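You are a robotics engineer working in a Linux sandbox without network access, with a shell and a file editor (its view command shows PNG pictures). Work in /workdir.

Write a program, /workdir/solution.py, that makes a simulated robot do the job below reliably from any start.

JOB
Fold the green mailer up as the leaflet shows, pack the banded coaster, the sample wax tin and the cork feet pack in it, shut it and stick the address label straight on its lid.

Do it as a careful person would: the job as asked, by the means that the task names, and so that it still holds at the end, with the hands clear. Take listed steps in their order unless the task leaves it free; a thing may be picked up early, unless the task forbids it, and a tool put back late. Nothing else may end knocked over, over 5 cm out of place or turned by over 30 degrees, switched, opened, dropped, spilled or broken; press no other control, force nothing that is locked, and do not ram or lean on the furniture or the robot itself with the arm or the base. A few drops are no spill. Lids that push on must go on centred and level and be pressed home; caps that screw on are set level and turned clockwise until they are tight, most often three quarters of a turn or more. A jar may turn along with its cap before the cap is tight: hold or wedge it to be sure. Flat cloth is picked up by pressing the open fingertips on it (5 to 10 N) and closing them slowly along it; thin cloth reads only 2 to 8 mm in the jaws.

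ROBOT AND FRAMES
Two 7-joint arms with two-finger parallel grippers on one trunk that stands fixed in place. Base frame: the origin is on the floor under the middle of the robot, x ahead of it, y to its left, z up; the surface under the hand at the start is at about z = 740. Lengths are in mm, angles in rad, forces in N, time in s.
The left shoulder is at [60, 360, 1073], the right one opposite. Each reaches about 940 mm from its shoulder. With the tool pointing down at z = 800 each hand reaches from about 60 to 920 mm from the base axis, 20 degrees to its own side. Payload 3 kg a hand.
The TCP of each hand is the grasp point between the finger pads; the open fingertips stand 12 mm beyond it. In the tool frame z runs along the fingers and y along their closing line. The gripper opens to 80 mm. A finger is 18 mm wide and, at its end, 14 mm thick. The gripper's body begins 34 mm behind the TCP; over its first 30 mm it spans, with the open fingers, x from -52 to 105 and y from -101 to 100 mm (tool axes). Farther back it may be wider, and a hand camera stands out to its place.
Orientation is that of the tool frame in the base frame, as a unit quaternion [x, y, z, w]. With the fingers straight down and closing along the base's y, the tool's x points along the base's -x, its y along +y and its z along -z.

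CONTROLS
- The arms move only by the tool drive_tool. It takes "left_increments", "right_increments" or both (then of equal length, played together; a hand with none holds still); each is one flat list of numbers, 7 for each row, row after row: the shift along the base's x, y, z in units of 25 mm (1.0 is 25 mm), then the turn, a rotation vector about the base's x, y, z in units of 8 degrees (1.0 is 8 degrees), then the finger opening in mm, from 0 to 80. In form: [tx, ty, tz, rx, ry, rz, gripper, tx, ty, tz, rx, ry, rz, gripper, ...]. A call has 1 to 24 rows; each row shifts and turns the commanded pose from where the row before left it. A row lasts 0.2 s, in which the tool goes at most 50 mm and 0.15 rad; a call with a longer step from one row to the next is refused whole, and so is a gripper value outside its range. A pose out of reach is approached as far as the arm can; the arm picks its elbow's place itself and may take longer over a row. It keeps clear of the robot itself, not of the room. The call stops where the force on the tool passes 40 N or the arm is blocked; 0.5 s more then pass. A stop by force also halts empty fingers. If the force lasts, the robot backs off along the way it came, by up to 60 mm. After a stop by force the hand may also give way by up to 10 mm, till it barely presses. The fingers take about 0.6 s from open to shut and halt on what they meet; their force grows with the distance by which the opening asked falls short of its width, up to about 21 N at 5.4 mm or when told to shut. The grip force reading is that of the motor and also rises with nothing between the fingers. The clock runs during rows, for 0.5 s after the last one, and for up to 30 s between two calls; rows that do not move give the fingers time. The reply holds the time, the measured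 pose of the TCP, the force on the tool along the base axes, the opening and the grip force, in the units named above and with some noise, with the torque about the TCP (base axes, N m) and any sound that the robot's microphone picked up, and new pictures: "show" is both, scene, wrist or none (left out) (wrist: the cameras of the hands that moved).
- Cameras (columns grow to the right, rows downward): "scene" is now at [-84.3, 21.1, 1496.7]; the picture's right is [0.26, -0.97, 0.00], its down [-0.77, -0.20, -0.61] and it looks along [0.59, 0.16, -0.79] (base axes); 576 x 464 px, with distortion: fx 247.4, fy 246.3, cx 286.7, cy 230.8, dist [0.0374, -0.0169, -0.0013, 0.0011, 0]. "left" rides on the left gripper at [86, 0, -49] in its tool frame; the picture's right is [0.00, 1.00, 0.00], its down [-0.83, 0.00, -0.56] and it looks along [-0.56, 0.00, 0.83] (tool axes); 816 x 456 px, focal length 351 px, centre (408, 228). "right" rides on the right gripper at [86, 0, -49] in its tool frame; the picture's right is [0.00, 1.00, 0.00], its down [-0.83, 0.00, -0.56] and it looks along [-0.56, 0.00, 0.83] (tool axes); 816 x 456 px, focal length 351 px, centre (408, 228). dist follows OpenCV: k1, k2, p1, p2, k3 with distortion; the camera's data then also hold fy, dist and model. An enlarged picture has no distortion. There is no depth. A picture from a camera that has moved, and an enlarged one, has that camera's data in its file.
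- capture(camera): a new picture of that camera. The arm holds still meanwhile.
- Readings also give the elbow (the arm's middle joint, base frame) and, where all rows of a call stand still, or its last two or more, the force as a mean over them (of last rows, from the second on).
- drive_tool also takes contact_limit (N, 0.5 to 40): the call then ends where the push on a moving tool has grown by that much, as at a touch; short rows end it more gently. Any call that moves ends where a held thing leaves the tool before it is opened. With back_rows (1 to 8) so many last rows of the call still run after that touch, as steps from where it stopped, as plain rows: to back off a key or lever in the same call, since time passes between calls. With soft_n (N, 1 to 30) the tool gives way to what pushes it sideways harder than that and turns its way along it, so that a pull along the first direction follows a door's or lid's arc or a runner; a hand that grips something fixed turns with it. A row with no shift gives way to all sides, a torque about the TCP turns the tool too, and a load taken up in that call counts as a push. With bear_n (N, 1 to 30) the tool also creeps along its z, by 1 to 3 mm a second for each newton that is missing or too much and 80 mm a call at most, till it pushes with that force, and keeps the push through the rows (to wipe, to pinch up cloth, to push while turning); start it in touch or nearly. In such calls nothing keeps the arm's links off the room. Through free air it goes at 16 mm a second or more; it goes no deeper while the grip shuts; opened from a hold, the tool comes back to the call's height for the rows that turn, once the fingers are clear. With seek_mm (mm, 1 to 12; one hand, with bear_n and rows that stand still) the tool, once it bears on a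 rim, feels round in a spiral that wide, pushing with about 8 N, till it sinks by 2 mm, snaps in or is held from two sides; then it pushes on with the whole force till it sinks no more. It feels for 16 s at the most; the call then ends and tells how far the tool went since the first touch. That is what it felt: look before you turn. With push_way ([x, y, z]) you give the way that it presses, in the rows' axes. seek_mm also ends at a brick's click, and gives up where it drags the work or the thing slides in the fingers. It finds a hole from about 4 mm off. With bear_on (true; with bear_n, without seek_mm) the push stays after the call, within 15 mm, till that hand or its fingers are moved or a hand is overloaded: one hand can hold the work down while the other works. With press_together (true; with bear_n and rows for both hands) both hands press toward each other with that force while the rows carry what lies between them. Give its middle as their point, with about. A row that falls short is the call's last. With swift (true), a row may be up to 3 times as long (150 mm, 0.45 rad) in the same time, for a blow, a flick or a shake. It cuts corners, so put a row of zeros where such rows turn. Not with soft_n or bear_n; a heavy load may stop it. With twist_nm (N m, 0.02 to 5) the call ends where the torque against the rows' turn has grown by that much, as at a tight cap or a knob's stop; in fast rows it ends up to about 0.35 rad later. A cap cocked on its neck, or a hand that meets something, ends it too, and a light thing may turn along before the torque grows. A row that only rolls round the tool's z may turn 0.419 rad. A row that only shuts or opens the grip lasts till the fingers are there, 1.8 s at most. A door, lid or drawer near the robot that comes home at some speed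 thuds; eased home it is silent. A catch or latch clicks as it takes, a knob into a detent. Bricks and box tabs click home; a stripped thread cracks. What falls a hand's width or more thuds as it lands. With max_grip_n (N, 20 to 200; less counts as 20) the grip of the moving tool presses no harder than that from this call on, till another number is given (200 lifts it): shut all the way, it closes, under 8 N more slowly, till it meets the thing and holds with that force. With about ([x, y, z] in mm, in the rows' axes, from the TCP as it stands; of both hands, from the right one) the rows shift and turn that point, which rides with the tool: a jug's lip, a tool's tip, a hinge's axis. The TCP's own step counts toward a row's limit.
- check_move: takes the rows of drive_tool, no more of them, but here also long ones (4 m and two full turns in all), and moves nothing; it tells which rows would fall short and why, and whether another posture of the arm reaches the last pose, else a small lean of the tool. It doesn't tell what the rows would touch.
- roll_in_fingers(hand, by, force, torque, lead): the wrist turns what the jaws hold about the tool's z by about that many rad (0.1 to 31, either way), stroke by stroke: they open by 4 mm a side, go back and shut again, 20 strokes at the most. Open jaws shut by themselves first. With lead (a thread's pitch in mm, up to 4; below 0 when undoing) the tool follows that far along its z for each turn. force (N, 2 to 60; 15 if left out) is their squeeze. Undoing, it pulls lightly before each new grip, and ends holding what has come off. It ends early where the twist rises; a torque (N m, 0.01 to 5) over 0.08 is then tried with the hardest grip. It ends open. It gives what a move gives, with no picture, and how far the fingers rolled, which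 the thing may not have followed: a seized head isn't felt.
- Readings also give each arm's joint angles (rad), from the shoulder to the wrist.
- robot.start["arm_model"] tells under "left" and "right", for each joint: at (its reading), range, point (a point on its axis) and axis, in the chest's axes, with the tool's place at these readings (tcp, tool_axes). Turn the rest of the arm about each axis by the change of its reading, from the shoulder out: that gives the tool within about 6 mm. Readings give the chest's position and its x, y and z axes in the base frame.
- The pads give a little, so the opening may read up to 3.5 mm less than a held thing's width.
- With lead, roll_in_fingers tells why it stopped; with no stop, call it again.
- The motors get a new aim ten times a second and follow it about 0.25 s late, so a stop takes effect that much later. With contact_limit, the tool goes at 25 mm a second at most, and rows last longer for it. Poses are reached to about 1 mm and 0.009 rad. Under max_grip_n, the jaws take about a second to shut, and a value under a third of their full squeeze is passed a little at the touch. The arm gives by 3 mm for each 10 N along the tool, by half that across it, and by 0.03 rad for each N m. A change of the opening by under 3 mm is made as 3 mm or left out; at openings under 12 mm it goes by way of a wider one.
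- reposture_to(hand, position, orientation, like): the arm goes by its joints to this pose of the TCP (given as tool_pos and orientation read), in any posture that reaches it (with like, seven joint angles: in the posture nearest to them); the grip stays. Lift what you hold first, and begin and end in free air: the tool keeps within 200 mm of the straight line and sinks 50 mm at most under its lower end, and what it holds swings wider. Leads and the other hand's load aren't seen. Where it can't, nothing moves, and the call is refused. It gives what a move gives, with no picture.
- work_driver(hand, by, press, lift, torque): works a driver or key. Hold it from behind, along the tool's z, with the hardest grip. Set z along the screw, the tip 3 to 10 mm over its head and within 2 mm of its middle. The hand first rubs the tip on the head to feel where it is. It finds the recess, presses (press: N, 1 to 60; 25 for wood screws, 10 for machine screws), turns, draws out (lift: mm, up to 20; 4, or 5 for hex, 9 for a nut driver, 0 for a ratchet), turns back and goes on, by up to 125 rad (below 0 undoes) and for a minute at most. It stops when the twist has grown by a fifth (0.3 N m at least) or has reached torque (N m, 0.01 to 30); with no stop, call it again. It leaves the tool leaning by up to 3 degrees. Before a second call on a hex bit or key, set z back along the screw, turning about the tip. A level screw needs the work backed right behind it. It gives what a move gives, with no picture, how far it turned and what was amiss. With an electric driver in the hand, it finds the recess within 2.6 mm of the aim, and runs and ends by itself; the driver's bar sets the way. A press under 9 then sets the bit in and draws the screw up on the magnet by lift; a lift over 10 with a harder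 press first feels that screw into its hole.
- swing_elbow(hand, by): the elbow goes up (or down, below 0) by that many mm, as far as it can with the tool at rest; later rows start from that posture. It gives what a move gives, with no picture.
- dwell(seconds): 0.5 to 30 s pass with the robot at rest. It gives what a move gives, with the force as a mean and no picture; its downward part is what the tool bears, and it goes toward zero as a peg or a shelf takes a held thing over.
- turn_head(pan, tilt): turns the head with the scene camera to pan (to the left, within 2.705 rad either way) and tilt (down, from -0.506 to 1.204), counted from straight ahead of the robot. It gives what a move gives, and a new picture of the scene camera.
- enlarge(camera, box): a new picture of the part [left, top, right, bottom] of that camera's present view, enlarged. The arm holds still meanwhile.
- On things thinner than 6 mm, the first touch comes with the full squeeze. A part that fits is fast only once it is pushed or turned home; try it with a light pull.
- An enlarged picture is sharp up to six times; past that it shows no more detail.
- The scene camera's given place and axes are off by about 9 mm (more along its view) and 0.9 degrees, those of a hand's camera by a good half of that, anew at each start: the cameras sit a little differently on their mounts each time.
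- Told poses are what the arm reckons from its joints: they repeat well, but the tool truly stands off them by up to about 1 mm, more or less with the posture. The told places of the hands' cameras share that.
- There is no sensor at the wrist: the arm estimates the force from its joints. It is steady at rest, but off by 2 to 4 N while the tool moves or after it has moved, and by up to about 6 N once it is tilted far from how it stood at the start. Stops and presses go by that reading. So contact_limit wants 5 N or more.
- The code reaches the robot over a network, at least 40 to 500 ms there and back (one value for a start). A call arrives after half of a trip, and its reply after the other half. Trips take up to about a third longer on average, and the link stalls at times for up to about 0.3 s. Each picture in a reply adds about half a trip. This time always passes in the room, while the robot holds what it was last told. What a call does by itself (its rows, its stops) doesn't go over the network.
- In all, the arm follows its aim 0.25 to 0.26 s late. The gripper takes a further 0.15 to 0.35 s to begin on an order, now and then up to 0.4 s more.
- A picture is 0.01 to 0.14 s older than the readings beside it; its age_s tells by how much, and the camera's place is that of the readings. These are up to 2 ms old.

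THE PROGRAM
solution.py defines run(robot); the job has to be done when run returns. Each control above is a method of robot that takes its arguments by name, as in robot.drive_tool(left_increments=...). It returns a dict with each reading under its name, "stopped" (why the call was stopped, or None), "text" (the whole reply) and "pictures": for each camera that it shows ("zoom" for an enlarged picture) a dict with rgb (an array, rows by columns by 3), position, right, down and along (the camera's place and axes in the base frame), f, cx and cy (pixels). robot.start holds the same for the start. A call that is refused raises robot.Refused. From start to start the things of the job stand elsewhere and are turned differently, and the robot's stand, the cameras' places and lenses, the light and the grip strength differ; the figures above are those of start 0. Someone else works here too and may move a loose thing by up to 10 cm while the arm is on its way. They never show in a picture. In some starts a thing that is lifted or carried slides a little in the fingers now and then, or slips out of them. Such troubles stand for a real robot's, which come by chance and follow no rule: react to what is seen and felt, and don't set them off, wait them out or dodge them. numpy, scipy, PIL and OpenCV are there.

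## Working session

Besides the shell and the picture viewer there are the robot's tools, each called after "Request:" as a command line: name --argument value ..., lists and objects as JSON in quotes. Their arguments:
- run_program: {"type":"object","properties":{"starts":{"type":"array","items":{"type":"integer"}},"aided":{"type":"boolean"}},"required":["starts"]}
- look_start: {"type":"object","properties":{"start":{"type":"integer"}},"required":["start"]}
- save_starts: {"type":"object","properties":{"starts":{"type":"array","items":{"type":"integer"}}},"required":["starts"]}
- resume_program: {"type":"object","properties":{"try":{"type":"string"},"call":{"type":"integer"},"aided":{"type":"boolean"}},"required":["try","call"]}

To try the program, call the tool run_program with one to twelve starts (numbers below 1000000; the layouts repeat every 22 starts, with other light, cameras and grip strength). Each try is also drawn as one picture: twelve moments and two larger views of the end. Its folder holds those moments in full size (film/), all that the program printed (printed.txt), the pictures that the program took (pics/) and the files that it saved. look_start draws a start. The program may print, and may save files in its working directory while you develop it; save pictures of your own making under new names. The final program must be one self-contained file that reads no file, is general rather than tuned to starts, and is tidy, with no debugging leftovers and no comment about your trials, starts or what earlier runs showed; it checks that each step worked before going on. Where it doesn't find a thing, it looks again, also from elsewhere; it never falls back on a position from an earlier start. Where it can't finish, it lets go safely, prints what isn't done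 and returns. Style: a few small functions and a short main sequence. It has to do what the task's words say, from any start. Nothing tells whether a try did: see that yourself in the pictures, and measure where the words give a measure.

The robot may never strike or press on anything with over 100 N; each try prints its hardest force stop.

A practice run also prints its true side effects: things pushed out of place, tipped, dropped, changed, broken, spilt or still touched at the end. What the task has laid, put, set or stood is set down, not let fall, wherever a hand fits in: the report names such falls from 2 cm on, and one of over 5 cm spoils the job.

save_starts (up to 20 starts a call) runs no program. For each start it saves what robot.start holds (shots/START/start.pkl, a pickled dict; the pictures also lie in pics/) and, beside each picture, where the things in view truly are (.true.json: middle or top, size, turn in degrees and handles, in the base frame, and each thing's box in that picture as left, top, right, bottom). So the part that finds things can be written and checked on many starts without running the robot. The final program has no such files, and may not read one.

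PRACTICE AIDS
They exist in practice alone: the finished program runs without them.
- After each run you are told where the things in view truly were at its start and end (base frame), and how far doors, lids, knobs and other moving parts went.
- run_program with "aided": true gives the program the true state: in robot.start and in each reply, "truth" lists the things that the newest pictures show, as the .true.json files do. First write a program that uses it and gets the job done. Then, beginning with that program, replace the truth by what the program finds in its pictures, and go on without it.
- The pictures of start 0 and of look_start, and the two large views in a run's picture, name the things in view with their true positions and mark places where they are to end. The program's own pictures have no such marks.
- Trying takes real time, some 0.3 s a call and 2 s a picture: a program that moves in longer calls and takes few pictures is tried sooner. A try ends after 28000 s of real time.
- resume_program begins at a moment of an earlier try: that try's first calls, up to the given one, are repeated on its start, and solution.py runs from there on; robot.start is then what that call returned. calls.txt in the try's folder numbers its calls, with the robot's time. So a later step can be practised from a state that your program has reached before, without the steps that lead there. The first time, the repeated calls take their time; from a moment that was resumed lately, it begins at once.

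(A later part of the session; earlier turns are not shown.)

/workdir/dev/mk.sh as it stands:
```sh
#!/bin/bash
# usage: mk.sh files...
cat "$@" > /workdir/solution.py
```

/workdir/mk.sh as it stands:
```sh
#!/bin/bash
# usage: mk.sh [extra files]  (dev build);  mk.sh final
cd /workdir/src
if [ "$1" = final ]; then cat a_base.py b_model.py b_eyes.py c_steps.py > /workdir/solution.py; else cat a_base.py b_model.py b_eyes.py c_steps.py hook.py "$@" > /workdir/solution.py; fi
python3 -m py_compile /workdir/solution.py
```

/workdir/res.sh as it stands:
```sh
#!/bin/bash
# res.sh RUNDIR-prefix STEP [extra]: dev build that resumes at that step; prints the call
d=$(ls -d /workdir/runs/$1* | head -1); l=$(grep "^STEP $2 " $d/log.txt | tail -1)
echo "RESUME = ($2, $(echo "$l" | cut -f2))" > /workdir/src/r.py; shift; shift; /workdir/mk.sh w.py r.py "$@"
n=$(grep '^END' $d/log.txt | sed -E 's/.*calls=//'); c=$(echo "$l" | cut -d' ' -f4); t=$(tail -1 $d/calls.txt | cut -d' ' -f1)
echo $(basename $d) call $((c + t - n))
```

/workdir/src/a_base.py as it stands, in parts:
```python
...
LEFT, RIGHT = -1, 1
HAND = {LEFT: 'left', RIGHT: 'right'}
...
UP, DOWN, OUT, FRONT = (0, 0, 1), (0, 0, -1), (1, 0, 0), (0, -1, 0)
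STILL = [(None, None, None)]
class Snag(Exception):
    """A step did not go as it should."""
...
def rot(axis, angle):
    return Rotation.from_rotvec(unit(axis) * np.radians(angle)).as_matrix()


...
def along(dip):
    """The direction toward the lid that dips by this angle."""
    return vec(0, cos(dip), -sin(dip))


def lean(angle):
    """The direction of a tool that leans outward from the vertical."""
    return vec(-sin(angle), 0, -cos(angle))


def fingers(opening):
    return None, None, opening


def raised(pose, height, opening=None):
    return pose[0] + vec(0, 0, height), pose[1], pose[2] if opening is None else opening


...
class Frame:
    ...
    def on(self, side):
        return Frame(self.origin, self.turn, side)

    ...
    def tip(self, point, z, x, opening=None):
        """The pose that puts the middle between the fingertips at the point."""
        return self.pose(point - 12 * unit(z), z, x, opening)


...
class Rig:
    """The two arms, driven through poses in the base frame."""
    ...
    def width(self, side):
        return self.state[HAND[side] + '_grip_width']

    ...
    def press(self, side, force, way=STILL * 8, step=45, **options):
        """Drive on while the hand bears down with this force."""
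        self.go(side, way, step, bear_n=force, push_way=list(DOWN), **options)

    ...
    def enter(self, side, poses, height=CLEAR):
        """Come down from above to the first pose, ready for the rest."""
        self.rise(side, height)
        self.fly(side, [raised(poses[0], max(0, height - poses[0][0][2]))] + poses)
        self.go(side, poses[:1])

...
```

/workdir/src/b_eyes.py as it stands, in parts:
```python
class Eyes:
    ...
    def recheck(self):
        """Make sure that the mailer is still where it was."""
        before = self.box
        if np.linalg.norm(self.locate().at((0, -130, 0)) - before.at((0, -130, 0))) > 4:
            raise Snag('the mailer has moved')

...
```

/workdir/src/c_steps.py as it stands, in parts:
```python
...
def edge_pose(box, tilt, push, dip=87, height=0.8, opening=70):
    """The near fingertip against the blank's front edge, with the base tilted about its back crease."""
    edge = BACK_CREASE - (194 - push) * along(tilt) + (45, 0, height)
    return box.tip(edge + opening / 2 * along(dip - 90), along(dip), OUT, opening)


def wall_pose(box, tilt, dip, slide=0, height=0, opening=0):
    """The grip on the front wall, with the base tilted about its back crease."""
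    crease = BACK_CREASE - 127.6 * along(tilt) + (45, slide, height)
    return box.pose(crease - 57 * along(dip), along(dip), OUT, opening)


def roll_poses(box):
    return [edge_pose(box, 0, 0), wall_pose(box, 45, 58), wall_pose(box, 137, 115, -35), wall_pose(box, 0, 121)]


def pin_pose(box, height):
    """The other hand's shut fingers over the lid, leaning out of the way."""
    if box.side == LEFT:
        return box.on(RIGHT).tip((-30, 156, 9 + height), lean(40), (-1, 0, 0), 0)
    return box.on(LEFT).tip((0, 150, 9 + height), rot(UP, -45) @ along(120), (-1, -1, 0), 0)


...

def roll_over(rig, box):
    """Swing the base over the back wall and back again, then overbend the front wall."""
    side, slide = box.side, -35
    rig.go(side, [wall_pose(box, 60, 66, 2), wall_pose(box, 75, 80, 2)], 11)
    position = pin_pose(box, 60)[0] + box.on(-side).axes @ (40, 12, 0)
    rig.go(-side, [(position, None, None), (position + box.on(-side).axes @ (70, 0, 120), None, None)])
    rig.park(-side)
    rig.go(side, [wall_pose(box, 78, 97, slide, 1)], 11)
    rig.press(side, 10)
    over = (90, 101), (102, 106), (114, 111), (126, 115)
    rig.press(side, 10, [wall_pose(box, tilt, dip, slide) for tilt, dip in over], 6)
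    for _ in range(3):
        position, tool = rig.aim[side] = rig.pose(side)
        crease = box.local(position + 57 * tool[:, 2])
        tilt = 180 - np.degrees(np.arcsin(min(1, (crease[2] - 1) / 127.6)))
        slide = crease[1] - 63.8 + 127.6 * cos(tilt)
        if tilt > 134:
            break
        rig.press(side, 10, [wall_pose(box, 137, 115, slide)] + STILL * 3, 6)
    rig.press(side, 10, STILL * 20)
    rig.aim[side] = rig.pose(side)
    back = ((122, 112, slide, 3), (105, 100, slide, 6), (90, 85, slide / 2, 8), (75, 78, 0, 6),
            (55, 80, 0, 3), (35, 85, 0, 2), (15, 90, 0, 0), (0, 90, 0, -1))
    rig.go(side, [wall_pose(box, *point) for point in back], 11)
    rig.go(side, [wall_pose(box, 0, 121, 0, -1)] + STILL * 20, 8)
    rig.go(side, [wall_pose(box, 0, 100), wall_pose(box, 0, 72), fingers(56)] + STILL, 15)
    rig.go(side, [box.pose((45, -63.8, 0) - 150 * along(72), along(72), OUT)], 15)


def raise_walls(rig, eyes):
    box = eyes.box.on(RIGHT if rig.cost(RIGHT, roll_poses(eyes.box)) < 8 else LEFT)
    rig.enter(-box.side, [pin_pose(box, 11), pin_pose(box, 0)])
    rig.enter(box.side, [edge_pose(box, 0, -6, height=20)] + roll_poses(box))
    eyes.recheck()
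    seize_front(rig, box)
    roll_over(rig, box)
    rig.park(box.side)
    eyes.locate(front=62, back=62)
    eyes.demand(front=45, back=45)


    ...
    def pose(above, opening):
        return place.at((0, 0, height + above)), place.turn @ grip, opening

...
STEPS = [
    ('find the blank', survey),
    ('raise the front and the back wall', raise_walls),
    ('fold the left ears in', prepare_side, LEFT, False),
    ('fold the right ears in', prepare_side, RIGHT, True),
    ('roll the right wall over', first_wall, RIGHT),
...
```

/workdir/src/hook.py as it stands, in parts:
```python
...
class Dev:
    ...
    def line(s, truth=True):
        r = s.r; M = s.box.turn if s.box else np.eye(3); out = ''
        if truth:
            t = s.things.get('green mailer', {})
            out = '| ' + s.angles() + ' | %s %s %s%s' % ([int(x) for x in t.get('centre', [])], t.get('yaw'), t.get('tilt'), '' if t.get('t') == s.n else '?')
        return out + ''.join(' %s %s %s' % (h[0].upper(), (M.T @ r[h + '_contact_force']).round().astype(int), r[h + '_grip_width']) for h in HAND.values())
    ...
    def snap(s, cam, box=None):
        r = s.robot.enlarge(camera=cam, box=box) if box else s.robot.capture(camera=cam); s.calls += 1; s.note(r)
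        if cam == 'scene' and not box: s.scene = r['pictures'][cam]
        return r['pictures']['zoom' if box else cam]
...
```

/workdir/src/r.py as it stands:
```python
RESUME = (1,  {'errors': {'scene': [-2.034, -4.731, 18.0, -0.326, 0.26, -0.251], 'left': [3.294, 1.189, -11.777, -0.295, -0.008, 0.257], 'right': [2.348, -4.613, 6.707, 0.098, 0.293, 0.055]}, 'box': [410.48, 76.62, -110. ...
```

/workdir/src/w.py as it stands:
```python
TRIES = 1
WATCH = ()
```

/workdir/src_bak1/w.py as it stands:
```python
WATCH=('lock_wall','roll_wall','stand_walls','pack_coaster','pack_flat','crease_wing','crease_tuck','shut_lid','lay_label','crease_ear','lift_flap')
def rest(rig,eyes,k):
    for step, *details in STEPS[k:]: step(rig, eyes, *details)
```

```bash
cd /workdir; python3 - <<'EOF'
import re
p='src/c_steps.py'; s=open(p).read()
a=s.index('def pin_pose'); b=s.index('def roll_over')
s=s[:a]+'''def pin_pose(box, v, height=0):
    """The other hand's shut fingers on the blank, leaning out of the way."""
    if box.side == LEFT:
        return box.on(RIGHT).tip((15, v + 6, 9 + height), lean(42), (-1, 0, 0), 0)
    return box.on(LEFT).tip((0, v, 9 + height), rot(UP, -45) @ along(120), (-1, -1, 0), 0)


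def pin(rig, box, v):
    rig.go(-box.side, [pin_pose(box, v, 12), pin_pose(box, v)], 10)
    rig.press(-box.side, 27, STILL * 4, bear_on=True)


def feel_edge(rig, box, push, dip, height, give):
    """Push on till the edge springs the finger open by so much; gives how far that took."""
    for push in np.arange(push, push + 20, 1.2):
        rig.go(box.side, [edge_pose(box, 0, push, dip, height)], 3)
        if rig.width(box.side) > 70 + give:
            return push
    raise Snag('the front edge was not felt')


def seize_front(rig, box):
    """Lever the front edge off the table, once to set the crease and once to get a finger under it."""
    side = box.side
    for _ in range(4):
        rig.go(side, [edge_pose(box, 0, -7, height=20), edge_pose(box, 0, -7, height=6)], 15)
        rig.go(side, [edge_pose(box, 0, -7)], 3)
        rig.press(side, 6, STILL * 3)
        rig.aim[side] = raised(edge_pose(box, 0, -7), -2)[:2]
        push = feel_edge(rig, box, 1, 87, 0.8, 1.15)
        rig.go(side, [edge_pose(box, tilt, push + 1) for tilt in (1.5, 5, 11, 18, 25, 32)] + STILL * 2, 10)
        rig.go(side, [edge_pose(box, 28, push - 6), edge_pose(box, 26, -25)], 11)
        rig.aim[side] = rig.pose(side)
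        rig.go(side, [edge_pose(box, 0, -16, 72, 25)], 20)
        rig.go(side, [edge_pose(box, 0, -14, 72, 4)], 8)
        push = feel_edge(rig, box, push - 2, 72, 4, 0.5)
        arc = (5, 0.5, 72), (12, 1.5, 70), (20, 3, 64), (28, 5, 58), (36, 8, 56), (42, 12, 56)
        rig.go(side, [edge_pose(box, tilt, push + more, dip, 4) for tilt, more, dip in arc], 8)
        rig.go(side, [edge_pose(box, 42, push + 12, 56, 4, 40), wall_pose(box, 47, 58, opening=40)], 5)
        if has_card(rig, side):
            return
        rig.go(side, [fingers(70), edge_pose(box, 40, -25)], 20)
    raise Snag('the front edge would not lift')


def has_card(rig, side):
    rig.go(side, [fingers(0)])
    rig.holding[side] = 1.2 < rig.width(side) < 4.5
    return rig.holding[side]


def grip_card(rig, side):
    if not has_card(rig, side):
        raise Snag('the %s hand has missed the card' % HAND[side])


'''+s[b:]
s=s.replace("position = pin_pose(box, 60)[0]","position = pin_pose(box, 150, 60)[0]")
s=s.replace('''    rig.enter(-box.side, [pin_pose(box, 11), pin_pose(box, 0)])
    rig.enter(box.side, [edge_pose(box, 0, -6, height=20)] + roll_poses(box))
    eyes.recheck()
    seize_front(rig, box)
''','''    rig.enter(-box.side, [pin_pose(box, 105, 12), pin_pose(box, 150)])
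    rig.enter(box.side, [edge_pose(box, 0, -7, height=20)] + roll_poses(box))
    eyes.recheck()
    pin(rig, box, 105)
    seize_front(rig, box)
    rig.aim[-box.side] = rig.pose(-box.side)
    rig.go(-box.side, [pin_pose(box, 105, 12)], 10)
    pin(rig, box, 150)
''')
open(p,'w').write(s)
EOF
cat > src/t.py <<'EOF'
WATCH = ('raise_walls',)
WATCH = ()
del STEPS[2:]
_go = Rig.go
def go(rig, side, way, step=45, **o):
    _go(rig, side, way, step, **o)
    f = sys._getframe(1)
    if f.f_code.co_name == 'seize_front' and f.f_lineno - f.f_code.co_firstlineno in (9, 13, 16): DEV.snap('scene'); print('LOOK', f.f_lineno - f.f_code.co_firstlineno, DEV.line())
Rig.go = go
EOF
./res.sh 119_start6 1 t.py
```

```text
119_start6 call 30
```

Request:
resume_program --try "119_start6" --call 30 --aided true

```text
start 6: the program ran to its end; ended at 177 s after 82 calls; force stops 1, the hardest at 40 N; side effects: pk box front is still touched; picture: runs/122_start6/film.png
truly, at the start (base frame, mm): green mailer middle [411.0, 77.0, 741.0], turned -110.0 degrees; banded coaster middle [441.0, 392.0, 791.0], turned 0.0 degrees; green mailer inside top [414.0, 76.0, 743.0], turned -110.0 degrees; sample wax tin middle [311.0, 281.0, 748.0], turned 62.0 degrees; cork feet pack middle [730.0, 258.0, 748.0], turned -16.0 degrees; address label middle [445.0, -346.0, 815.0], turned -95.0 degrees; coaster stand middle [441.0, 392.0, 748.0], turned -77.0 degrees; green mailer left inner wall middle [483.0, 275.0, 741.0], turned to 0.0 degrees (shut 90.0, open 0.0); green mailer right outer wall middle [363.0, -51.0, 741.0], turned to 0.0 degrees (shut 90.0, open 0.0); green mailer right back ear middle [457.0, -77.0, 741.0], turned to 0.0 degrees (shut 90.0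, open 0.0); green mailer left wall top middle [470.0, 240.0, 741.0], turned to 0.0 degrees (shut 90.0, open 0.0); green mailer right wall top middle [351.0, -86.0, 741.0], turned to 0.0 degrees (shut 90.0, open 0.0); green mailer right inner wall middle [338.0, -120.0, 741.0], turned to 0.0 degrees (shut 90.0, open 0.0); green mailer back wall middle [502.0, 44.0, 741.0], turned to -0.0 degrees (shut 90.0, open 0.0); green mailer right front ear middle [276.0, -11.0, 741.0], turned to -0.0 degrees (shut 90.0, open 0.0); green mailer left outer wall middle [458.0, 206.0, 741.0], turned to 0.0 degrees (shut 90.0, open 0.0)
truly, at the end (base frame, mm): green mailer middle [413.0, 73.0, 742.0], turned -110.0 degrees; banded coaster middle [441.0, 392.0, 791.0], turned 0.0 degrees; green mailer inside top [417.0, 71.0, 743.0], turned -110.0 degrees; sample wax tin middle [311.0, 281.0, 748.0], turned 62.0 degrees; cork feet pack middle [730.0, 258.0, 748.0], turned -16.0 degrees; address label middle [445.0, -346.0, 815.0], turned -95.0 degrees; green mailer front wall middle [351.0, 95.0, 775.0], turned to 86.1 degrees (shut 90.0, open 0.0); green mailer right front ear middle [307.0, -25.0, 774.0], turned to -0.0 degrees (shut 90.0, open 0.0); green mailer right outer wall middle [366.0, -56.0, 742.0], turned to 0.3 degrees (shut 90.0, open 0.0); green mailer back wall middle [487.0, 45.0, 772.0], turned to 63.8 degrees (shut 90.0, open 0.0); green mailer right wall top middle [353.0, -91.0, 742.0], turned to -0.0 degrees (shut 90.0, open 0.0); green mailer right back ear middle [442.0, -75.0, 770.0], turned to 0.1 degrees (shut 90.0, open 0.0); green mailer left front ear middle [395.0, 216.0, 774.0], turned to -0.0 degrees (shut 90.0, open 0.0); green mailer right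 inner wall middle [341.0, -125.0, 742.0], turned to -0.0 degrees (shut 90.0, open 0.0); green mailer lid middle [527.0, 31.0, 857.0], turned to 0.0 degrees (shut 90.0, open 0.0); green mailer left outer wall middle [460.0, 201.0, 742.0], turned to 0.1 degrees (shut 90.0, open 0.0)
truly, parts that move: green mailer left inner wall turns from 90 (shut) to 0 (open) degrees: 0 at the start, 0 to 0 on the way, -0 at the end; green mailer right outer wall turns from 90 (shut) to 0 (open) degrees: 0 at the start, -2.1 to 1.1 on the way, 0.3 at the end; green mailer right back ear turns from 90 (shut) to 0 (open) degrees: 0 at the start, -1.6 to 0.2 on the way, 0.1 at the end; green mailer left wall top turns from 90 (shut) to 0 (open) degrees: 0 at the start, 0 to 0 on the way, -0 at the end; green mailer right wall top turns from 90 (shut) to 0 (open) degrees: 0 at the start, 0 to 0 on the way, -0 at the end; green mailer right inner wall turns from 90 (shut) to 0 (open) degrees: 0 at the start, 0 to 0 on the way, -0 at the end; green mailer back wall turns from 90 (shut) to 0 (open) degrees: -0 at the start, -0 to 138.6 on the way, 63.8 at the end; green mailer right front ear turns from 90 (shut) to 0 (open) degrees: -0 at the start, -0.1 to -0 on the way, -0 at the end
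```

```bash
cd /workdir; d=$(ls -d runs/* | tail -1); cut -f1 $d/log.txt | sed 's/raise_walls/rw/' | cut -c1-180
```

```text
STEP 1 call 1 t=51 rw 
~2 rw:2  L [-1  1  0] 80.0 R [ 1  1 -1] 80.0 
~3 rw/go:1  L [0 0 0] 0.0 R [ 1  0 -1] 80.0 
~4 rw:3  L [1 0 0] 0.0 R [2 0 0] 80.0 
~5 rw/go:1  L [1 1 0] 0.0 R [ 0  0 -1] 69.9 
@5 rw locate at [410.29, 76.41, -110.15] err [ 0.6 -0.1 -0.1] mis 0 
~9 rw/pin:1  L [-1  1  0] 0.0 R [ 0  1 -1] 69.9 
~10 rw/pin:2  L [-5 -8 26] 0.0 R [ 0  1 -1] 69.9 
~11 rw/seize_front:4  L [-5 -8 25] 0.0 R [0 0 0] 69.9 
~12 rw/seize_front:5  L [-4 -8 26] 0.0 R [ 0 -1  1] 69.9 
~13 rw/seize_front:6  L [-5 -8 25] 0.0 R [ 2 -1  6] 69.9 
~14 rw/seize_front:8  L [-5 -8 28] 0.0 R [ 1 -3 -2] 70.4 
~15 rw/seize_front:8  L [-4 -7 27] 0.0 R [ 2 -5 -1] 70.6 
~16 rw/seize_front:8  L [-4 -6 27] 0.0 R [ 3 -6 -1] 70.6 
~17 rw/seize_front:8  L [-5 -5 27] 0.0 R [ 3 -8 -1] 71.1 
~18 rw/seize_front:8  L [-4 -2 26] 0.0 R [ 3 -9  0] 71.3 
~19 rw/seize_front:9  L [-3 -2 28] 0.0 R [ 0  0 -2] 69.9 
LOOK 9 |  | [412, 76, 742] -110.0 1 L [-3 -2 28] 0.0 R [ 0  0 -2] 69.9
~21 rw/seize_front:10  L [-3 -1 27] 0.0 R [1 0 1] 69.9 
~22 rw/seize_front:12  L [-2 -1 27] 0.0 R [-1  0  1] 69.9 
~23 rw/seize_front:13  L [-3 -1 27] 0.0 R [ 0 -1  1] 69.9 
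LOOK 13 |  | [412, 76, 742] -110.0 1 L [-3 -1 27] 0.0 R [ 0 -1  1] 69.9
~25 rw/seize_front:14  L [-3 -2 28] 0.0 R [ 1 -2 -1] 69.9 
~26 rw/seize_front:14  L [-3 -2 28] 0.0 R [ 0 -2 -1] 69.9 
~27 rw/seize_front:14  L [-3 -2 28] 0.0 R [ 1 -1 -2] 69.9 
~28 rw/seize_front:14  L [-3 -2 28] 0.0 R [ 1  0 -1] 69.9 
~29 rw/seize_front:14  L [-3 -2 28] 0.0 R [ 1  0 -1] 69.9 
~30 rw/seize_front:14  L [-3 -2 28] 0.0 R [ 1  0 -2] 69.9 
~31 rw/seize_front:14  L [-3 -2 28] 0.0 R [ 1  1 -2] 69.9 
~32 rw/seize_front:14  L [-3 -2 28] 0.0 R [2 1 0] 69.9 
~33 rw/seize_front:14  L [-3 -2 28] 0.0 R [ 1  0 -2] 70.2 
~34 rw/seize_front:14  L [-3 -2 28] 0.0 R [0 0 1] 70.2 
~35 rw/seize_front:14  L [-3 -1 28] 0.0 R [ 0 -2  1] 70.6 
~36 rw/seize_front:16  L [-3 -2 28] 0.0 R [ 1  0 -1] 69.9 
LOOK 16 |  | [413, 76, 742] -110.0 0 L [-3 -2 28] 0.0 R [ 1  0 -1] 69.9
~38 rw/seize_front:17  L [-3 -2 28] 0.0 R [ 1  0 -2] 40.0 
~39 rw/seize_front:18  L [-3 -1 28] 0.0 R [ 1  0 -1] 0.0 
~40 rw/seize_front:20  L [-3 -1 27] 0.0 R [ 2  0 -1] 69.9 
~41 rw/seize_front:4  L [-3 -2 29] 0.0 R [-1  0  0] 69.9 
~42 rw/seize_front:5  L [-3 -1 28] 0.0 R [-1  0  0] 69.9 
~43 rw/seize_front:6  L [-3 -1 28] 0.0 R [ 3 -1  7] 69.7 
~44 rw/seize_front:8  L [-3 -1 27] 0.0 R [ 0 -1 -2] 69.9 
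~45 rw/seize_front:8  L [-3 -1 28] 0.0 R [ 0 -1 -2] 69.9 
~46 rw/seize_front:8  L [-3 -1 28] 0.0 R [ 1 -1 -2] 69.9 
~47 rw/seize_front:8  L [-3 -1 28] 0.0 R [-1 -2  0] 70.4 
~48 rw/seize_front:8  L [-3 -1 28] 0.0 R [-1 -4 -2] 70.6 
~49 rw/seize_front:8  L [-3  0 27] 0.0 R [  2 -12  -2] 72.0 
~50 rw/seize_front:9  L [-2  3 26] 0.0 R [  4 -12   4] 72.0 
LOOK 9 | BW=28 FW=10 | [421, 72, 772] -110.0 28 L [-2  3 26] 0.0 R [  4 -12   4] 72.0
~52 rw/seize_front:10  L [-2  3 26] 0.0 R [0 1 0] 69.9 
~53 rw/seize_front:12  L [-1  3 26] 0.0 R [1 0 0] 69.9 
~54 rw/seize_front:13  L [-2  2 27] 0.0 R [0 0 2] 69.9 
LOOK 13 | BW=4 | [414, 75, 746] -110.0 4 L [-2  2 27] 0.0 R [0 0 2] 69.9
~56 rw/seize_front:14  L [-2  2 26] 0.0 R [ 2 -2  0] 69.9 
~57 rw/seize_front:14  L [-2  3 26] 0.0 R [ 2 -2  0] 69.9 
~58 rw/seize_front:14  L [-2  2 26] 0.0 R [ 2 -1  0] 69.9 
~59 rw/seize_front:14  L [-2  3 26] 0.0 R [ 2 -3 -1] 70.2 
~60 rw/seize_front:14  L [-2  3 26] 0.0 R [ 1 -5 -1] 70.6 
~61 rw/seize_front:16  L [-2  3 26] 0.0 R [ 0 -3 -1] 70.2 
LOOK 16 | BW=41 FW=5 | [429, 69, 785] -110.0 42 L [-2  3 26] 0.0 R [ 0 -3 -1] 70.2
~63 rw/seize_front:17  L [-3  2 28] 0.0 R [ 2 -2 -2] 40.5 
~64 rw/seize_front:18  L [-2  3 26] 0.0 R [ 2 -2  1] 2.8 
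~65 rw/go:1  L [-1  1 -1] 0.0 R [ 1  0 -1] 2.8 
~66 rw/pin:1  L [ 0  0 -1] 0.0 R [ 1  0 -1] 2.8 
~67 rw/pin:2  L [ -3 -11  28] 0.0 R [ 0  1 -1] 2.8 
~68 rw/roll_over:3  L [ -4 -11  28] 0.0 R [-2 -2  1] 2.5 
~69 rw/roll_over:5  L [-1  0 -1] 0.0 R [-1 -1  3] 2.5 
~70 rw/roll_over:6  L [-1 -1 -1] 0.0 R [-2 -1  3] 2.5 
~71 rw/roll_over:6  L [0 1 0] 0.0 R [-1 -2  3] 2.5 
~72 rw/roll_over:7  L [-1  1  0] 0.0 R [0 1 1] 2.8 
~73 rw/roll_over:8  L [-1  1  0] 0.0 R [ 2 -3 10] 2.5 
~74 rw/roll_over:10  L [-1  0  0] 0.0 R [-2 -1 12] 2.8 
~75 rw/roll_over:18  L [0 0 0] 0.0 R [ 0 -3  6] 4.1 
~76 rw/roll_over:19  L [0 0 0] 0.0 R [-1  0 10] 4.4 
~77 rw/roll_over:23  L [-1  0  0] 0.0 R [4 0 5] 2.8 
#78 NOTE rw/roll_over:23 ['stopped in row 16 (right hand): the force on the tool passed its limit at 40 N (the readings are from after the stop); the commanded pose is now the meas
#78 rw/roll_over:23 | BW=64 FW=86 | [413, 73, 742] -110.0 0 L [-1  1  1] 0.0 R [-1 -2  2] 2.8 
SNAG 81 a move was stopped: stopped in row 16 (right hand): the force on the tool passed its limit at 40 N (the readings are from after the stop); the commanded pose is now the mea
END t=176 calls=82
```

```bash
cd /workdir; d=$(ls -d runs/* | tail -1); grep -E '^(~7[2-9]|#7)' $d/log.txt | cut -c1-400; grep -E 'roll_over' runs/110_start2/log.txt | cut -c1-250; ls $d
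```

```text
~72 raise_walls/roll_over:7  L [-1  1  0] 0.0 R [0 1 1] 2.8 	 [-2.438, 1.347, 2.281, 2.503, -0.855, 1.775, -0.068] [-0.497, 0.663, 1.354, 2.241, -0.7, 0.918, 0.082]
~73 raise_walls/roll_over:8  L [-1  1  0] 0.0 R [ 2 -3 10] 2.5 	 [-2.438, 1.347, 2.281, 2.503, -0.855, 1.775, -0.068] [-0.485, 0.67, 1.34, 2.238, -0.696, 0.915, 0.086]
~74 raise_walls/roll_over:10  L [-1  0  0] 0.0 R [-2 -1 12] 2.8 	 [-2.436, 1.347, 2.281, 2.501, -0.855, 1.775, -0.068] [-0.482, 0.932, 1.232, 1.861, -0.511, 1.211, -0.274]
~75 raise_walls/roll_over:18  L [0 0 0] 0.0 R [ 0 -3  6] 4.1 	 [-2.436, 1.347, 2.281, 2.501, -0.855, 1.775, -0.068] [-0.367, 1.054, 1.077, 1.58, -0.55, 1.295, -0.422]
~76 raise_walls/roll_over:19  L [0 0 0] 0.0 R [-1  0 10] 4.4 	 [-2.436, 1.347, 2.281, 2.501, -0.855, 1.775, -0.068] [-0.365, 1.054, 1.072, 1.578, -0.552, 1.29, -0.426]
~77 raise_walls/roll_over:23  L [-1  0  0] 0.0 R [4 0 5] 2.8 	 [-2.436, 1.347, 2.281, 2.501, -0.855, 1.775, -0.068] [-0.33, 0.41, 1.236, 2.311, -0.878, 0.819, 0.307]
#78 NOTE raise_walls/roll_over:23 ['stopped in row 16 (right hand): the force on the tool passed its limit at 40 N (the readings are from after the stop); the commanded pose is now the measured one']
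#78 raise_walls/roll_over:23 | BW=64 FW=86 | [413, 73, 742] -110.0 0 L [-1  1  1] 0.0 R [-1 -2  2] 2.8 	 [-2.436, 1.347, 2.281, 2.501, -0.855, 1.775, -0.068] [-0.049, 0.682, 0.955, 2.309, -1.045, 0.674, 0.49]
~63 raise_walls/roll_over:3  L [ 1 -1 28] 0.0 R [ 1 -2  1] 2.4 	 [-0.23, 1.246, 0.873, 1.388, -0.449, 1.096, 1.222] [-0.545, 0.979, 1.424, 2.1, -1.29, 1.178, 0.056]
~64 raise_walls/roll_over:5  L [ 1  1 -1] 0.0 R [1 1 0] 2.7 	 [-0.497, 0.967, 1.018, 1.484, -0.339, 1.356, 1.148] [-0.543, 0.977, 1.422, 2.101, -1.295, 1.175, 0.058]
~65 raise_walls/roll_over:6  L [1 1 0] 0.0 R [0 1 0] 2.7 	 [-0.489, 0.827, 1.114, 1.283, -0.237, 1.642, 1.196] [-0.543, 0.977, 1.422, 2.103, -1.295, 1.175, 0.058]
~66 raise_walls/roll_over:6  L [ 0 -1  1] 0.0 R [1 1 0] 2.7 	 [-2.438, 1.346, 2.283, 2.499, -0.853, 1.778, -0.072] [-0.543, 0.977, 1.422, 2.103, -1.295, 1.175, 0.059]
~67 raise_walls/roll_over:7  L [ 0 -1  1] 0.0 R [0 1 0] 2.7 	 [-2.436, 1.344, 2.281, 2.498, -0.853, 1.778, -0.072] [-0.534, 1.08, 1.445, 2.0, -1.042, 1.279, -0.099]
~68 raise_walls/roll_over:8  L [ 0 -1  1] 0.0 R [ 3 -2 10] 2.7 	 [-2.436, 1.344, 2.281, 2.498, -0.853, 1.778, -0.072] [-0.525, 1.089, 1.421, 2.002, -1.051, 1.26, -0.101]
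~69 raise_walls/roll_over:10  L [0 1 0] 0.0 R [0 1 6] 2.7 	 [-2.436, 1.344, 2.281, 2.498, -0.853, 1.778, -0.072] [-0.284, 1.262, 1.286, 1.363, -0.808, 1.569, -0.482]
~70 raise_walls/roll_over:18  L [0 1 0] 0.0 R [-1  2  7] 2.7 	 [-2.436, 1.344, 2.281, 2.498, -0.853, 1.778, -0.072] [-0.244, 1.286, 1.253, 1.278, -0.815, 1.578, -0.52]
~71 raise_walls/roll_over:19  L [0 1 0] 0.0 R [1 3 9] 2.7 	 [-2.436, 1.346, 2.281, 2.498, -0.853, 1.778, -0.072] [-0.244, 1.293, 1.243, 1.281, -0.817, 1.562, -0.522]
~72 raise_walls/roll_over:23  L [0 0 1] 0.0 R [0 0 4] 2.7 	 [-2.436, 1.346, 2.281, 2.498, -0.853, 1.778, -0.07] [-0.469, 0.932, 1.304, 2.224, -1.244, 1.023, 0.161]
~73 raise_walls/roll_over:23  L [1 0 0] 0.0 R [-1  0  3] 2.7 	 [-2.436, 1.346, 2.281, 2.498, -0.853, 1.778, -0.07] [-0.389, 1.051, 1.166, 2.196, -1.333, 0.969, 0.194]
~74 raise_walls/roll_over:24  L [0 0 0] 0.0 R [2 1 0] 2.7 	 [-2.436, 1.346, 2.283, 2.498, -0.853, 1.78, -0.07] [-0.422, 1.332, 1.213, 1.88, -0.857, 1.25, -0.26]
~75 raise_walls/roll_over:25  L [1 0 1] 0.0 R [0 1 1] 56.4 	 [-2.436, 1.344, 2.283, 2.498, -0.853, 1.78, -0.07] [-0.279, 0.888, 1.115, 2.295, -1.597, 0.953, 0.52]
~76 raise_walls/roll_over:26  L [ 0 -1  1] 0.0 R [ 1  1 -1] 56.4 	 [-2.436, 1.346, 2.283, 2.498, -0.853, 1.78, -0.07] [-0.445, 0.737, 1.386, 2.393, -1.37, 0.995, 0.449]
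calls.txt
film
film.png
log.txt
pics
printed.txt
solution.py
views.pkl
z01.png
z02.png
```

View /workdir/runs/122_start6/film.png

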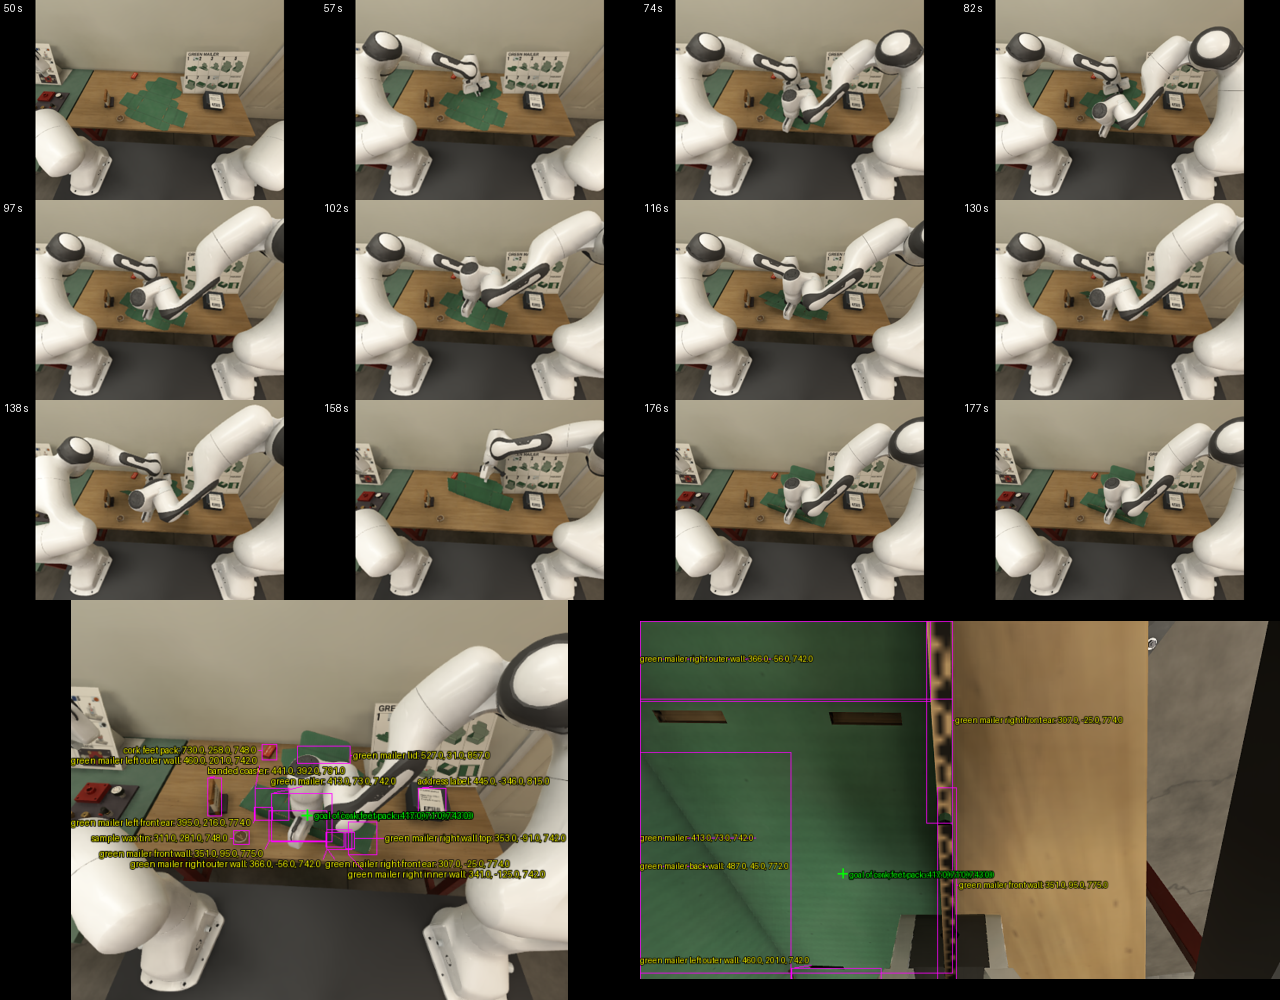

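```bash
cd /workdir; python3 - <<'EOF'
p='src/c_steps.py'; s=open(p).read()
a=s.index('def seize_front'); b=s.index('def has_card')
s=s[:a]+'''def lever_edge(rig, box):
    """Lever the front edge up by friction, so that it stays a little off the table; tells if it held."""
    side, start = box.side, edge_pose(box, 0, -7)
    rig.go(side, [raised(start, 20), raised(start, 5)], 15)
    rig.go(side, [start], 3)
    rig.press(side, 6, STILL * 3)
    rig.aim[side] = raised(start, -1)[:2]
    push = feel_edge(rig, box, 1, 87, 0.8, 1.45)
    rig.go(side, [edge_pose(box, tilt, push + 1) for tilt in (1.5, 5, 11, 18, 26, 34)] + STILL * 2, 10)
    held = rig.width(side) > 70.12
    rig.go(side, [edge_pose(box, 30, push - 6), edge_pose(box, 28, -25)], 11)
    rig.aim[side] = rig.pose(side)
    return held


def scoop_edge(rig, box):
    """Lever the raised edge up again, slip the finger under it and grip; tells if that worked."""
    side = box.side
    rig.go(side, [edge_pose(box, 0, -16, 72, 25)], 20)
    rig.go(side, [edge_pose(box, 0, -14, 72, 4)], 8)
    push = feel_edge(rig, box, 2, 72, 4, 0.5)
    arc = (5, 0.5, 72), (12, 1.5, 70), (20, 3, 64), (28, 5, 58), (36, 8, 56), (42, 12, 56)
    rig.go(side, [edge_pose(box, tilt, push + more, dip, 4) for tilt, more, dip in arc], 8)
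    rig.go(side, [edge_pose(box, 42, push + 12, 56, 4, 40), wall_pose(box, 47, 58, opening=40)], 5)
    if not has_card(rig, side):
        rig.go(side, [fingers(70), edge_pose(box, 40, -25)], 20)
    return rig.holding[side]


'''+s[b:]
s=s.replace('''    seize_front(rig, box)
''','''    if not any(lever_edge(rig, box) and scoop_edge(rig, box) for _ in range(4)):
        raise Snag('the front edge would not lift')
''')
s=s.replace('''            (55, 80, 0, 3), (35, 85, 0, 2), (15, 90, 0, 0), (0, 90, 0, -1))
    rig.go(side, [wall_pose(box, *point) for point in back], 11)
    rig.go(side, [wall_pose(box, 0, 121, 0, -1)] + STILL * 20, 8)
    rig.go(side, [wall_pose(box, 0, 100), wall_pose(box, 0, 72), fingers(56)] + STILL, 15)
''','''            (55, 80, 0, 4), (35, 85, 0, 4), (15, 90, 0, 6), (0, 90, 0, 10))
    rig.go(side, [wall_pose(box, *point) for point in back], 11)
    rig.press(side, 6)
    rig.press(side, 6, [wall_pose(box, 0, 121, 0, 10)] + STILL * 18, 8)
    rig.go(side, [wall_pose(box, 0, 100, 0, 12), wall_pose(box, 0, 72, 0, 12), fingers(56)] + STILL, 15)
    rig.aim[side] = rig.pose(side)
''')
open(p,'w').write(s)
EOF
cat > src/t.py <<'EOF'
del STEPS[2:]
EOF
./mk.sh w.py t.py
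```

```text
(no output)
```

Request:
run_program --starts '[0,6,10]' --aided true

```text
start 0: the program ran to its end; ended at 149 s after 97 calls; force stops 0; side effects: pk box is still touched; pk box back is still touched; pk box front is still touched; picture: runs/123_start0/film.png
truly, at the start (base frame, mm): green mailer middle [469.0, 180.0, 741.0], turned -64.0 degrees; banded coaster middle [320.0, 432.0, 791.0], turned -90.0 degrees; green mailer inside top [473.0, 182.0, 743.0], turned -64.0 degrees; sample wax tin middle [639.0, 539.0, 748.0], turned -21.0 degrees; cork feet pack middle [426.0, 489.0, 748.0], turned -139.0 degrees; address label middle [408.0, -210.0, 815.0], turned -100.0 degrees; green mailer right outer wall middle [530.0, 57.0, 741.0], turned to 0.0 degrees (shut 90.0, open 0.0); green mailer right front ear middle [440.0, 22.0, 741.0], turned to -0.0 degrees (shut 90.0, open 0.0); green mailer right wall top middle [546.0, 24.0, 741.0], turned to 0.0 degrees (shut 90.0, open 0.0); green mailer left inner wall middle [376.0, 368.0, 741.0], turned to 0.0 degrees (shut 90.0, open 0.0); coaster stand middle [320.0, 432.0, 748.0], turned -54.0 degrees; green mailer right inner wall middle [562.0, -9.0, 741.0], turned to 0.0 degrees (shut 90.0, open 0.0); green mailer left wall top middle [392.0, 336.0, 741.0], turned to 0.0 degrees (shut 90.0, open 0.0); green mailer left back ear middle [498.0, 338.0, 741.0], turned to 0.0 degrees (shut 90.0, open 0.0); green mailer front wall middle [382.0, 137.0, 741.0], turned to 0.0 degrees (shut 90.0, open 0.0); green mailer left outer wall middle [408.0, 303.0, 741.0], turned to 0.0 degrees (shut 90.0, open 0.0)
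truly, at the end (base frame, mm): green mailer middle [472.0, 182.0, 742.0], turned -64.0 degrees; banded coaster middle [320.0, 432.0, 791.0], turned -90.0 degrees; green mailer inside top [476.0, 184.0, 744.0], turned -64.0 degrees; sample wax tin middle [639.0, 539.0, 748.0], turned -21.0 degrees; cork feet pack middle [426.0, 489.0, 748.0], turned -139.0 degrees; address label middle [408.0, -210.0, 815.0], turned -100.0 degrees; green mailer back wall middle [560.0, 225.0, 741.0], turned to 0.7 degrees (shut 90.0, open 0.0); green mailer front wall middle [386.0, 140.0, 755.0], turned to 19.7 degrees (shut 90.0, open 0.0); green mailer lid middle [646.0, 266.0, 742.0], turned to 0.4 degrees (shut 90.0, open 0.0); green mailer left front ear middle [331.0, 257.0, 754.0], turned to -0.0 degrees (shut 90.0, open 0.0); green mailer right back ear middle [615.0, 108.0, 742.0], turned to 0.1 degrees (shut 90.0, open 0.0); green mailer left outer wall middle [412.0, 305.0, 743.0], turned to 0.5 degrees (shut 90.0, open 0.0); green mailer left wall top middle [396.0, 338.0, 743.0], turned to -0.0 degrees (shut 90.0, open 0.0); green mailer left back ear middle [502.0, 340.0, 742.0], turned to 0.1 degrees (shut 90.0, open 0.0); green mailer right outer wall middle [532.0, 59.0, 743.0], turned to 0.5 degrees (shut 90.0, open 0.0); green mailer left lid wing middle [596.0, 372.0, 742.0], turned to 0.1 degrees (shut 90.0, open 0.0)
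truly, parts that move: green mailer right outer wall turns from 90 (shut) to 0 (open) degrees: 0 at the start, 0 to 1.2 on the way, 0.5 at the end; green mailer right front ear turns from 90 (shut) to 0 (open) degrees: -0 at the start, -0 to -0 on the way, -0 at the end; green mailer right wall top turns from 90 (shut) to 0 (open) degrees: 0 at the start, 0 to 0 on the way, 0 at the end; green mailer left inner wall turns from 90 (shut) to 0 (open) degrees: 0 at the start, 0 to 0 on the way, 0 at the end; green mailer right inner wall turns from 90 (shut) to 0 (open) degrees: 0 at the start, 0 to 0 on the way, 0 at the end; green mailer left wall top turns from 90 (shut) to 0 (open) degrees: 0 at the start, 0 to 0 on the way, -0 at the end; green mailer left back ear turns from 90 (shut) to 0 (open) degrees: 0 at the start, 0 to 0.1 on the way, 0.1 at the end; green mailer front wall turns from 90 (shut) to 0 (open) degrees: 0 at the start, -0.1 to 41.1 on the way, 19.7 at the end

start 6: the program ran to its end; ended at 155 s after 83 calls; force stops 0; side effects: none; picture: runs/123_start6/film.png
truly, at the start (base frame, mm): green mailer middle [411.0, 77.0, 741.0], turned -110.0 degrees; banded coaster middle [441.0, 392.0, 791.0], turned 0.0 degrees; green mailer inside top [414.0, 76.0, 743.0], turned -110.0 degrees; sample wax tin middle [311.0, 281.0, 748.0], turned 62.0 degrees; cork feet pack middle [730.0, 258.0, 748.0], turned -16.0 degrees; address label middle [445.0, -346.0, 815.0], turned -95.0 degrees; coaster stand middle [441.0, 392.0, 748.0], turned -77.0 degrees; green mailer left inner wall middle [483.0, 275.0, 741.0], turned to 0.0 degrees (shut 90.0, open 0.0); green mailer right outer wall middle [363.0, -51.0, 741.0],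 turned to 0.0 degrees (shut 90.0, open 0.0); green mailer right back ear middle [457.0, -77.0, 741.0], turned to 0.0 degrees (shut 90.0, open 0.0); green mailer left wall top middle [470.0, 240.0, 741.0], turned to 0.0 degrees (shut 90.0, open 0.0); green mailer right wall top middle [351.0, -86.0, 741.0], turned to 0.0 degrees (shut 90.0, open 0.0); green mailer right inner wall middle [338.0, -120.0, 741.0], turned to 0.0 degrees (shut 90.0, open 0.0); green mailer back wall middle [502.0, 44.0, 741.0], turned to -0.0 degrees (shut 90.0, open 0.0); green mailer right front ear middle [276.0, -11.0, 741.0], turned to -0.0 degrees (shut 90.0, open 0.0); green mailer left outer wall middle [458.0, 206.0, 741.0], turned to 0.0 degrees (shut 90.0, open 0.0)
truly, at the end (base frame, mm): green mailer middle [409.0, 75.0, 741.0], turned -110.0 degrees; banded coaster middle [441.0, 392.0, 791.0], turned 0.0 degrees; green mailer inside top [413.0, 74.0, 743.0], turned -110.0 degrees; sample wax tin middle [311.0, 281.0, 748.0], turned 62.0 degrees; cork feet pack middle [730.0, 258.0, 748.0], turned -16.0 degrees; address label middle [445.0, -346.0, 815.0], turned -95.0 degrees; small gauge middle [457.0, 748.0, 768.0], turned -90.0 degrees; coaster stand middle [441.0, 392.0, 748.0], turned -77.0 degrees; label feeder middle [471.0, -348.0, 777.0], turned -95.0 degrees
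truly, parts that move: green mailer left inner wall turns from 90 (shut) to 0 (open) degrees: 0 at the start, 0 to 0 on the way, -0 at the end; green mailer right outer wall turns from 90 (shut) to 0 (open) degrees: 0 at the start, -2.2 to 1.1 on the way, 0.1 at the end; green mailer right back ear turns from 90 (shut) to 0 (open) degrees: 0 at the start, -0.1 to 0.1 on the way, 0.1 at the end; green mailer left wall top turns from 90 (shut) to 0 (open) degrees: 0 at the start, 0 to 0 on the way, -0 at the end; green mailer right wall top turns from 90 (shut) to 0 (open) degrees: 0 at the start, 0 to 0 on the way, -0 at the end; green mailer right inner wall turns from 90 (shut) to 0 (open) degrees: 0 at the start, 0 to 0 on the way, -0 at the end; green mailer back wall turns from 90 (shut) to 0 (open) degrees: -0 at the start, -0 to 137.1 on the way, 65.7 at the end; green mailer right front ear turns from 90 (shut) to 0 (open) degrees: -0 at the start, -0 to -0 on the way, -0 at the end

start 10: the program ran to its end; ended at 145 s after 105 calls; force stops 0; side effects: pk box back is still touched; picture: runs/123_start10/film.png
truly, at the start (base frame, mm): green mailer middle [556.0, -48.0, 741.0], turned -72.0 degrees; banded coaster middle [490.0, 275.0, 791.0], turned -90.0 degrees; green mailer inside top [560.0, -47.0, 743.0], turned -72.0 degrees; sample wax tin middle [720.0, 340.0, 748.0], turned 175.0 degrees; cork feet pack middle [725.0, 265.0, 748.0], turned -153.0 degrees; address label middle [527.0, -386.0, 815.0], turned -78.0 degrees; coaster stand middle [490.0, 275.0, 748.0], turned -84.0 degrees; green mailer left inner wall middle [492.0, 152.0, 741.0], turned to 0.0 degrees (shut 90.0, open 0.0); green mailer right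 front ear middle [504.0, -200.0, 741.0], turned to -0.0 degrees (shut 90.0, open 0.0); green mailer left wall top middle [503.0, 117.0, 741.0], turned to 0.0 degrees (shut 90.0, open 0.0); label feeder middle [552.0, -380.0, 777.0], turned -78.0 degrees; green mailer right outer wall middle [598.0, -179.0, 741.0], turned to 0.0 degrees (shut 90.0, open 0.0); green mailer right wall top middle [609.0, -214.0, 741.0], turned to 0.0 degrees (shut 90.0, open 0.0); green mailer right inner wall middle [620.0, -248.0, 741.0], turned to 0.0 degrees (shut 90.0, open 0.0); green mailer left outer wall middle [515.0, 82.0, 741.0], turned to 0.0 degrees (shut 90.0, open 0.0); green mailer left back ear middle [609.0, 104.0, 741.0], turned to 0.0 degrees (shut 90.0, open 0.0)
truly, at the end (base frame, mm): green mailer middle [560.0, -46.0, 746.0], turned -73.0 degrees; banded coaster middle [490.0, 275.0, 791.0], turned -90.0 degrees; green mailer inside top [564.0, -45.0, 747.0], turned -73.0 degrees; address label middle [527.0, -386.0, 815.0], turned -78.0 degrees; green mailer back wall middle [653.0, -17.0, 741.0], turned to 3.6 degrees (shut 90.0, open 0.0); green mailer front wall middle [470.0, -74.0, 762.0], turned to 17.7 degrees (shut 90.0, open 0.0); green mailer left front ear middle [433.0, 49.0, 761.0], turned to -0.0 degrees (shut 90.0, open 0.0); green mailer lid middle [745.0, 11.0, 742.0], turned to 0.3 degrees (shut 90.0, open 0.0); green mailer right back ear middle [690.0, -141.0, 742.0], turned to 0.2 degrees (shut 90.0, open 0.0); green mailer left outer wall middle [520.0, 85.0, 746.0], turned to 0.8 degrees (shut 90.0, open 0.0); green mailer left back ear middle [614.0, 105.0, 742.0], turned to 0.1 degrees (shut 90.0, open 0.0); green mailer right outer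 wall middle [601.0, -177.0, 746.0], turned to 1.0 degrees (shut 90.0, open 0.0); green mailer left lid wing middle [711.0, 123.0, 742.0], turned to 0.2 degrees (shut 90.0, open 0.0); green mailer right front ear middle [509.0, -197.0, 761.0], turned to -0.0 degrees (shut 90.0, open 0.0); green mailer tuck flap middle [833.0, 38.0, 742.0], turned to -0.0 degrees (shut 90.0, open 0.0); green mailer right wall top middle [612.0, -212.0, 747.0], turned to -0.0 degrees (shut 90.0, open 0.0)
truly, parts that move: green mailer left inner wall turns from 90 (shut) to 0 (open) degrees: 0 at the start, 0 to 0 on the way, 0 at the end; green mailer right front ear turns from 90 (shut) to 0 (open) degrees: -0 at the start, -0 to -0 on the way, -0 at the end; green mailer left wall top turns from 90 (shut) to 0 (open) degrees: 0 at the start, 0 to 0 on the way, -0 at the end; green mailer right outer wall turns from 90 (shut) to 0 (open) degrees: 0 at the start, 0 to 2 on the way, 1 at the end; green mailer right wall top turns from 90 (shut) to 0 (open) degrees: 0 at the start, 0 to 0 on the way, -0 at the end; green mailer right inner wall turns from 90 (shut) to 0 (open) degrees: 0 at the start, 0 to 0 on the way, 0 at the end; green mailer left outer wall turns from 90 (shut) to 0 (open) degrees: 0 at the start, 0 to 1.6 on the way, 0.8 at the end; green mailer left back ear turns from 90 (shut) to 0 (open) degrees: 0 at the start, 0 to 0.1 on the way, 0.1 at the end
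```

```bash
cd /workdir; for d in $(ls -d runs/* | tail -3); do echo $d; grep -v '^~' $d/log.txt | cut -f1 | cut -c1-200; grep -E 'lever_edge|scoop|roll_over' $d/log.txt | cut -f1 | sed -E 's/.*\/([a-z])[a-z_]*:([0-9]+) +L \[(.*)\] ([0-9.]+) R \[(.*)\] ([0-9.]+).*/\1\2:\4|\6/; s/0\.0\|//; s/\|0\.0//' | tr '\n' ' '; echo; done
```

```text
runs/123_start0
STEP 0 call 7 t=16 survey 
@32 survey locate at [489.46, 184.36, -64.03] err [ 5.  20.3 -0. ] mis 0 
STEP 1 call 33 t=58 raise_walls 
@37 raise_walls locate at [468.8, 180.18, -63.66] err [-0.6  0.1 -0.1] mis 0 
SNAG 96 the front edge was not felt | FW=20 | [472, 182, 742] -64.0 1 L [ 1 -5  4] 71.0 R [-2  2 26] 0.0
END t=148 calls=97

runs/123_start10
STEP 0 call 5 t=15 survey 
@30 survey locate at [554.73, -67.25, -73.2] err [17.9 -7.2 -1.2] mis 0 
STEP 1 call 31 t=52 raise_walls 
@35 raise_walls locate at [556.11, -49.09, -72.21] err [ 0.8 -0.4 -0. ] mis 0 
SNAG 104 the front edge was not felt | BW=4 FW=18 | [560, -46, 746] -73.0 4 L [-1  0 -2] 69.9 R [-2  0 26] 0.0
END t=145 calls=105

runs/123_start6
STEP 0 call 4 t=14 survey 
@29 survey locate at [405.87, 77.05, -110.04] err [ 1.7 -4.8 -0. ] mis 332 
STEP 1 call 30 t=50 raise_walls 
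@34 raise_walls locate at [410.09, 76.46, -110.14] err [ 0.7 -0.3 -0.1] mis 0 
@82 raise_walls locate at [409.15, 74.5, -110.34] err [ 0.4  0.3 -0.3] mis 0 FW=62 BW=66 
END t=155 calls=83
r3:2.8 r5:2.8 r6:2.8 r6:2.8 r7:3.0 r8:2.8 r10:2.8 r18:3.0 r19:3.0 r23:2.8 r23:2.8 r24:2.8 r25:2.8 r26:55.9 r28:55.9 
```

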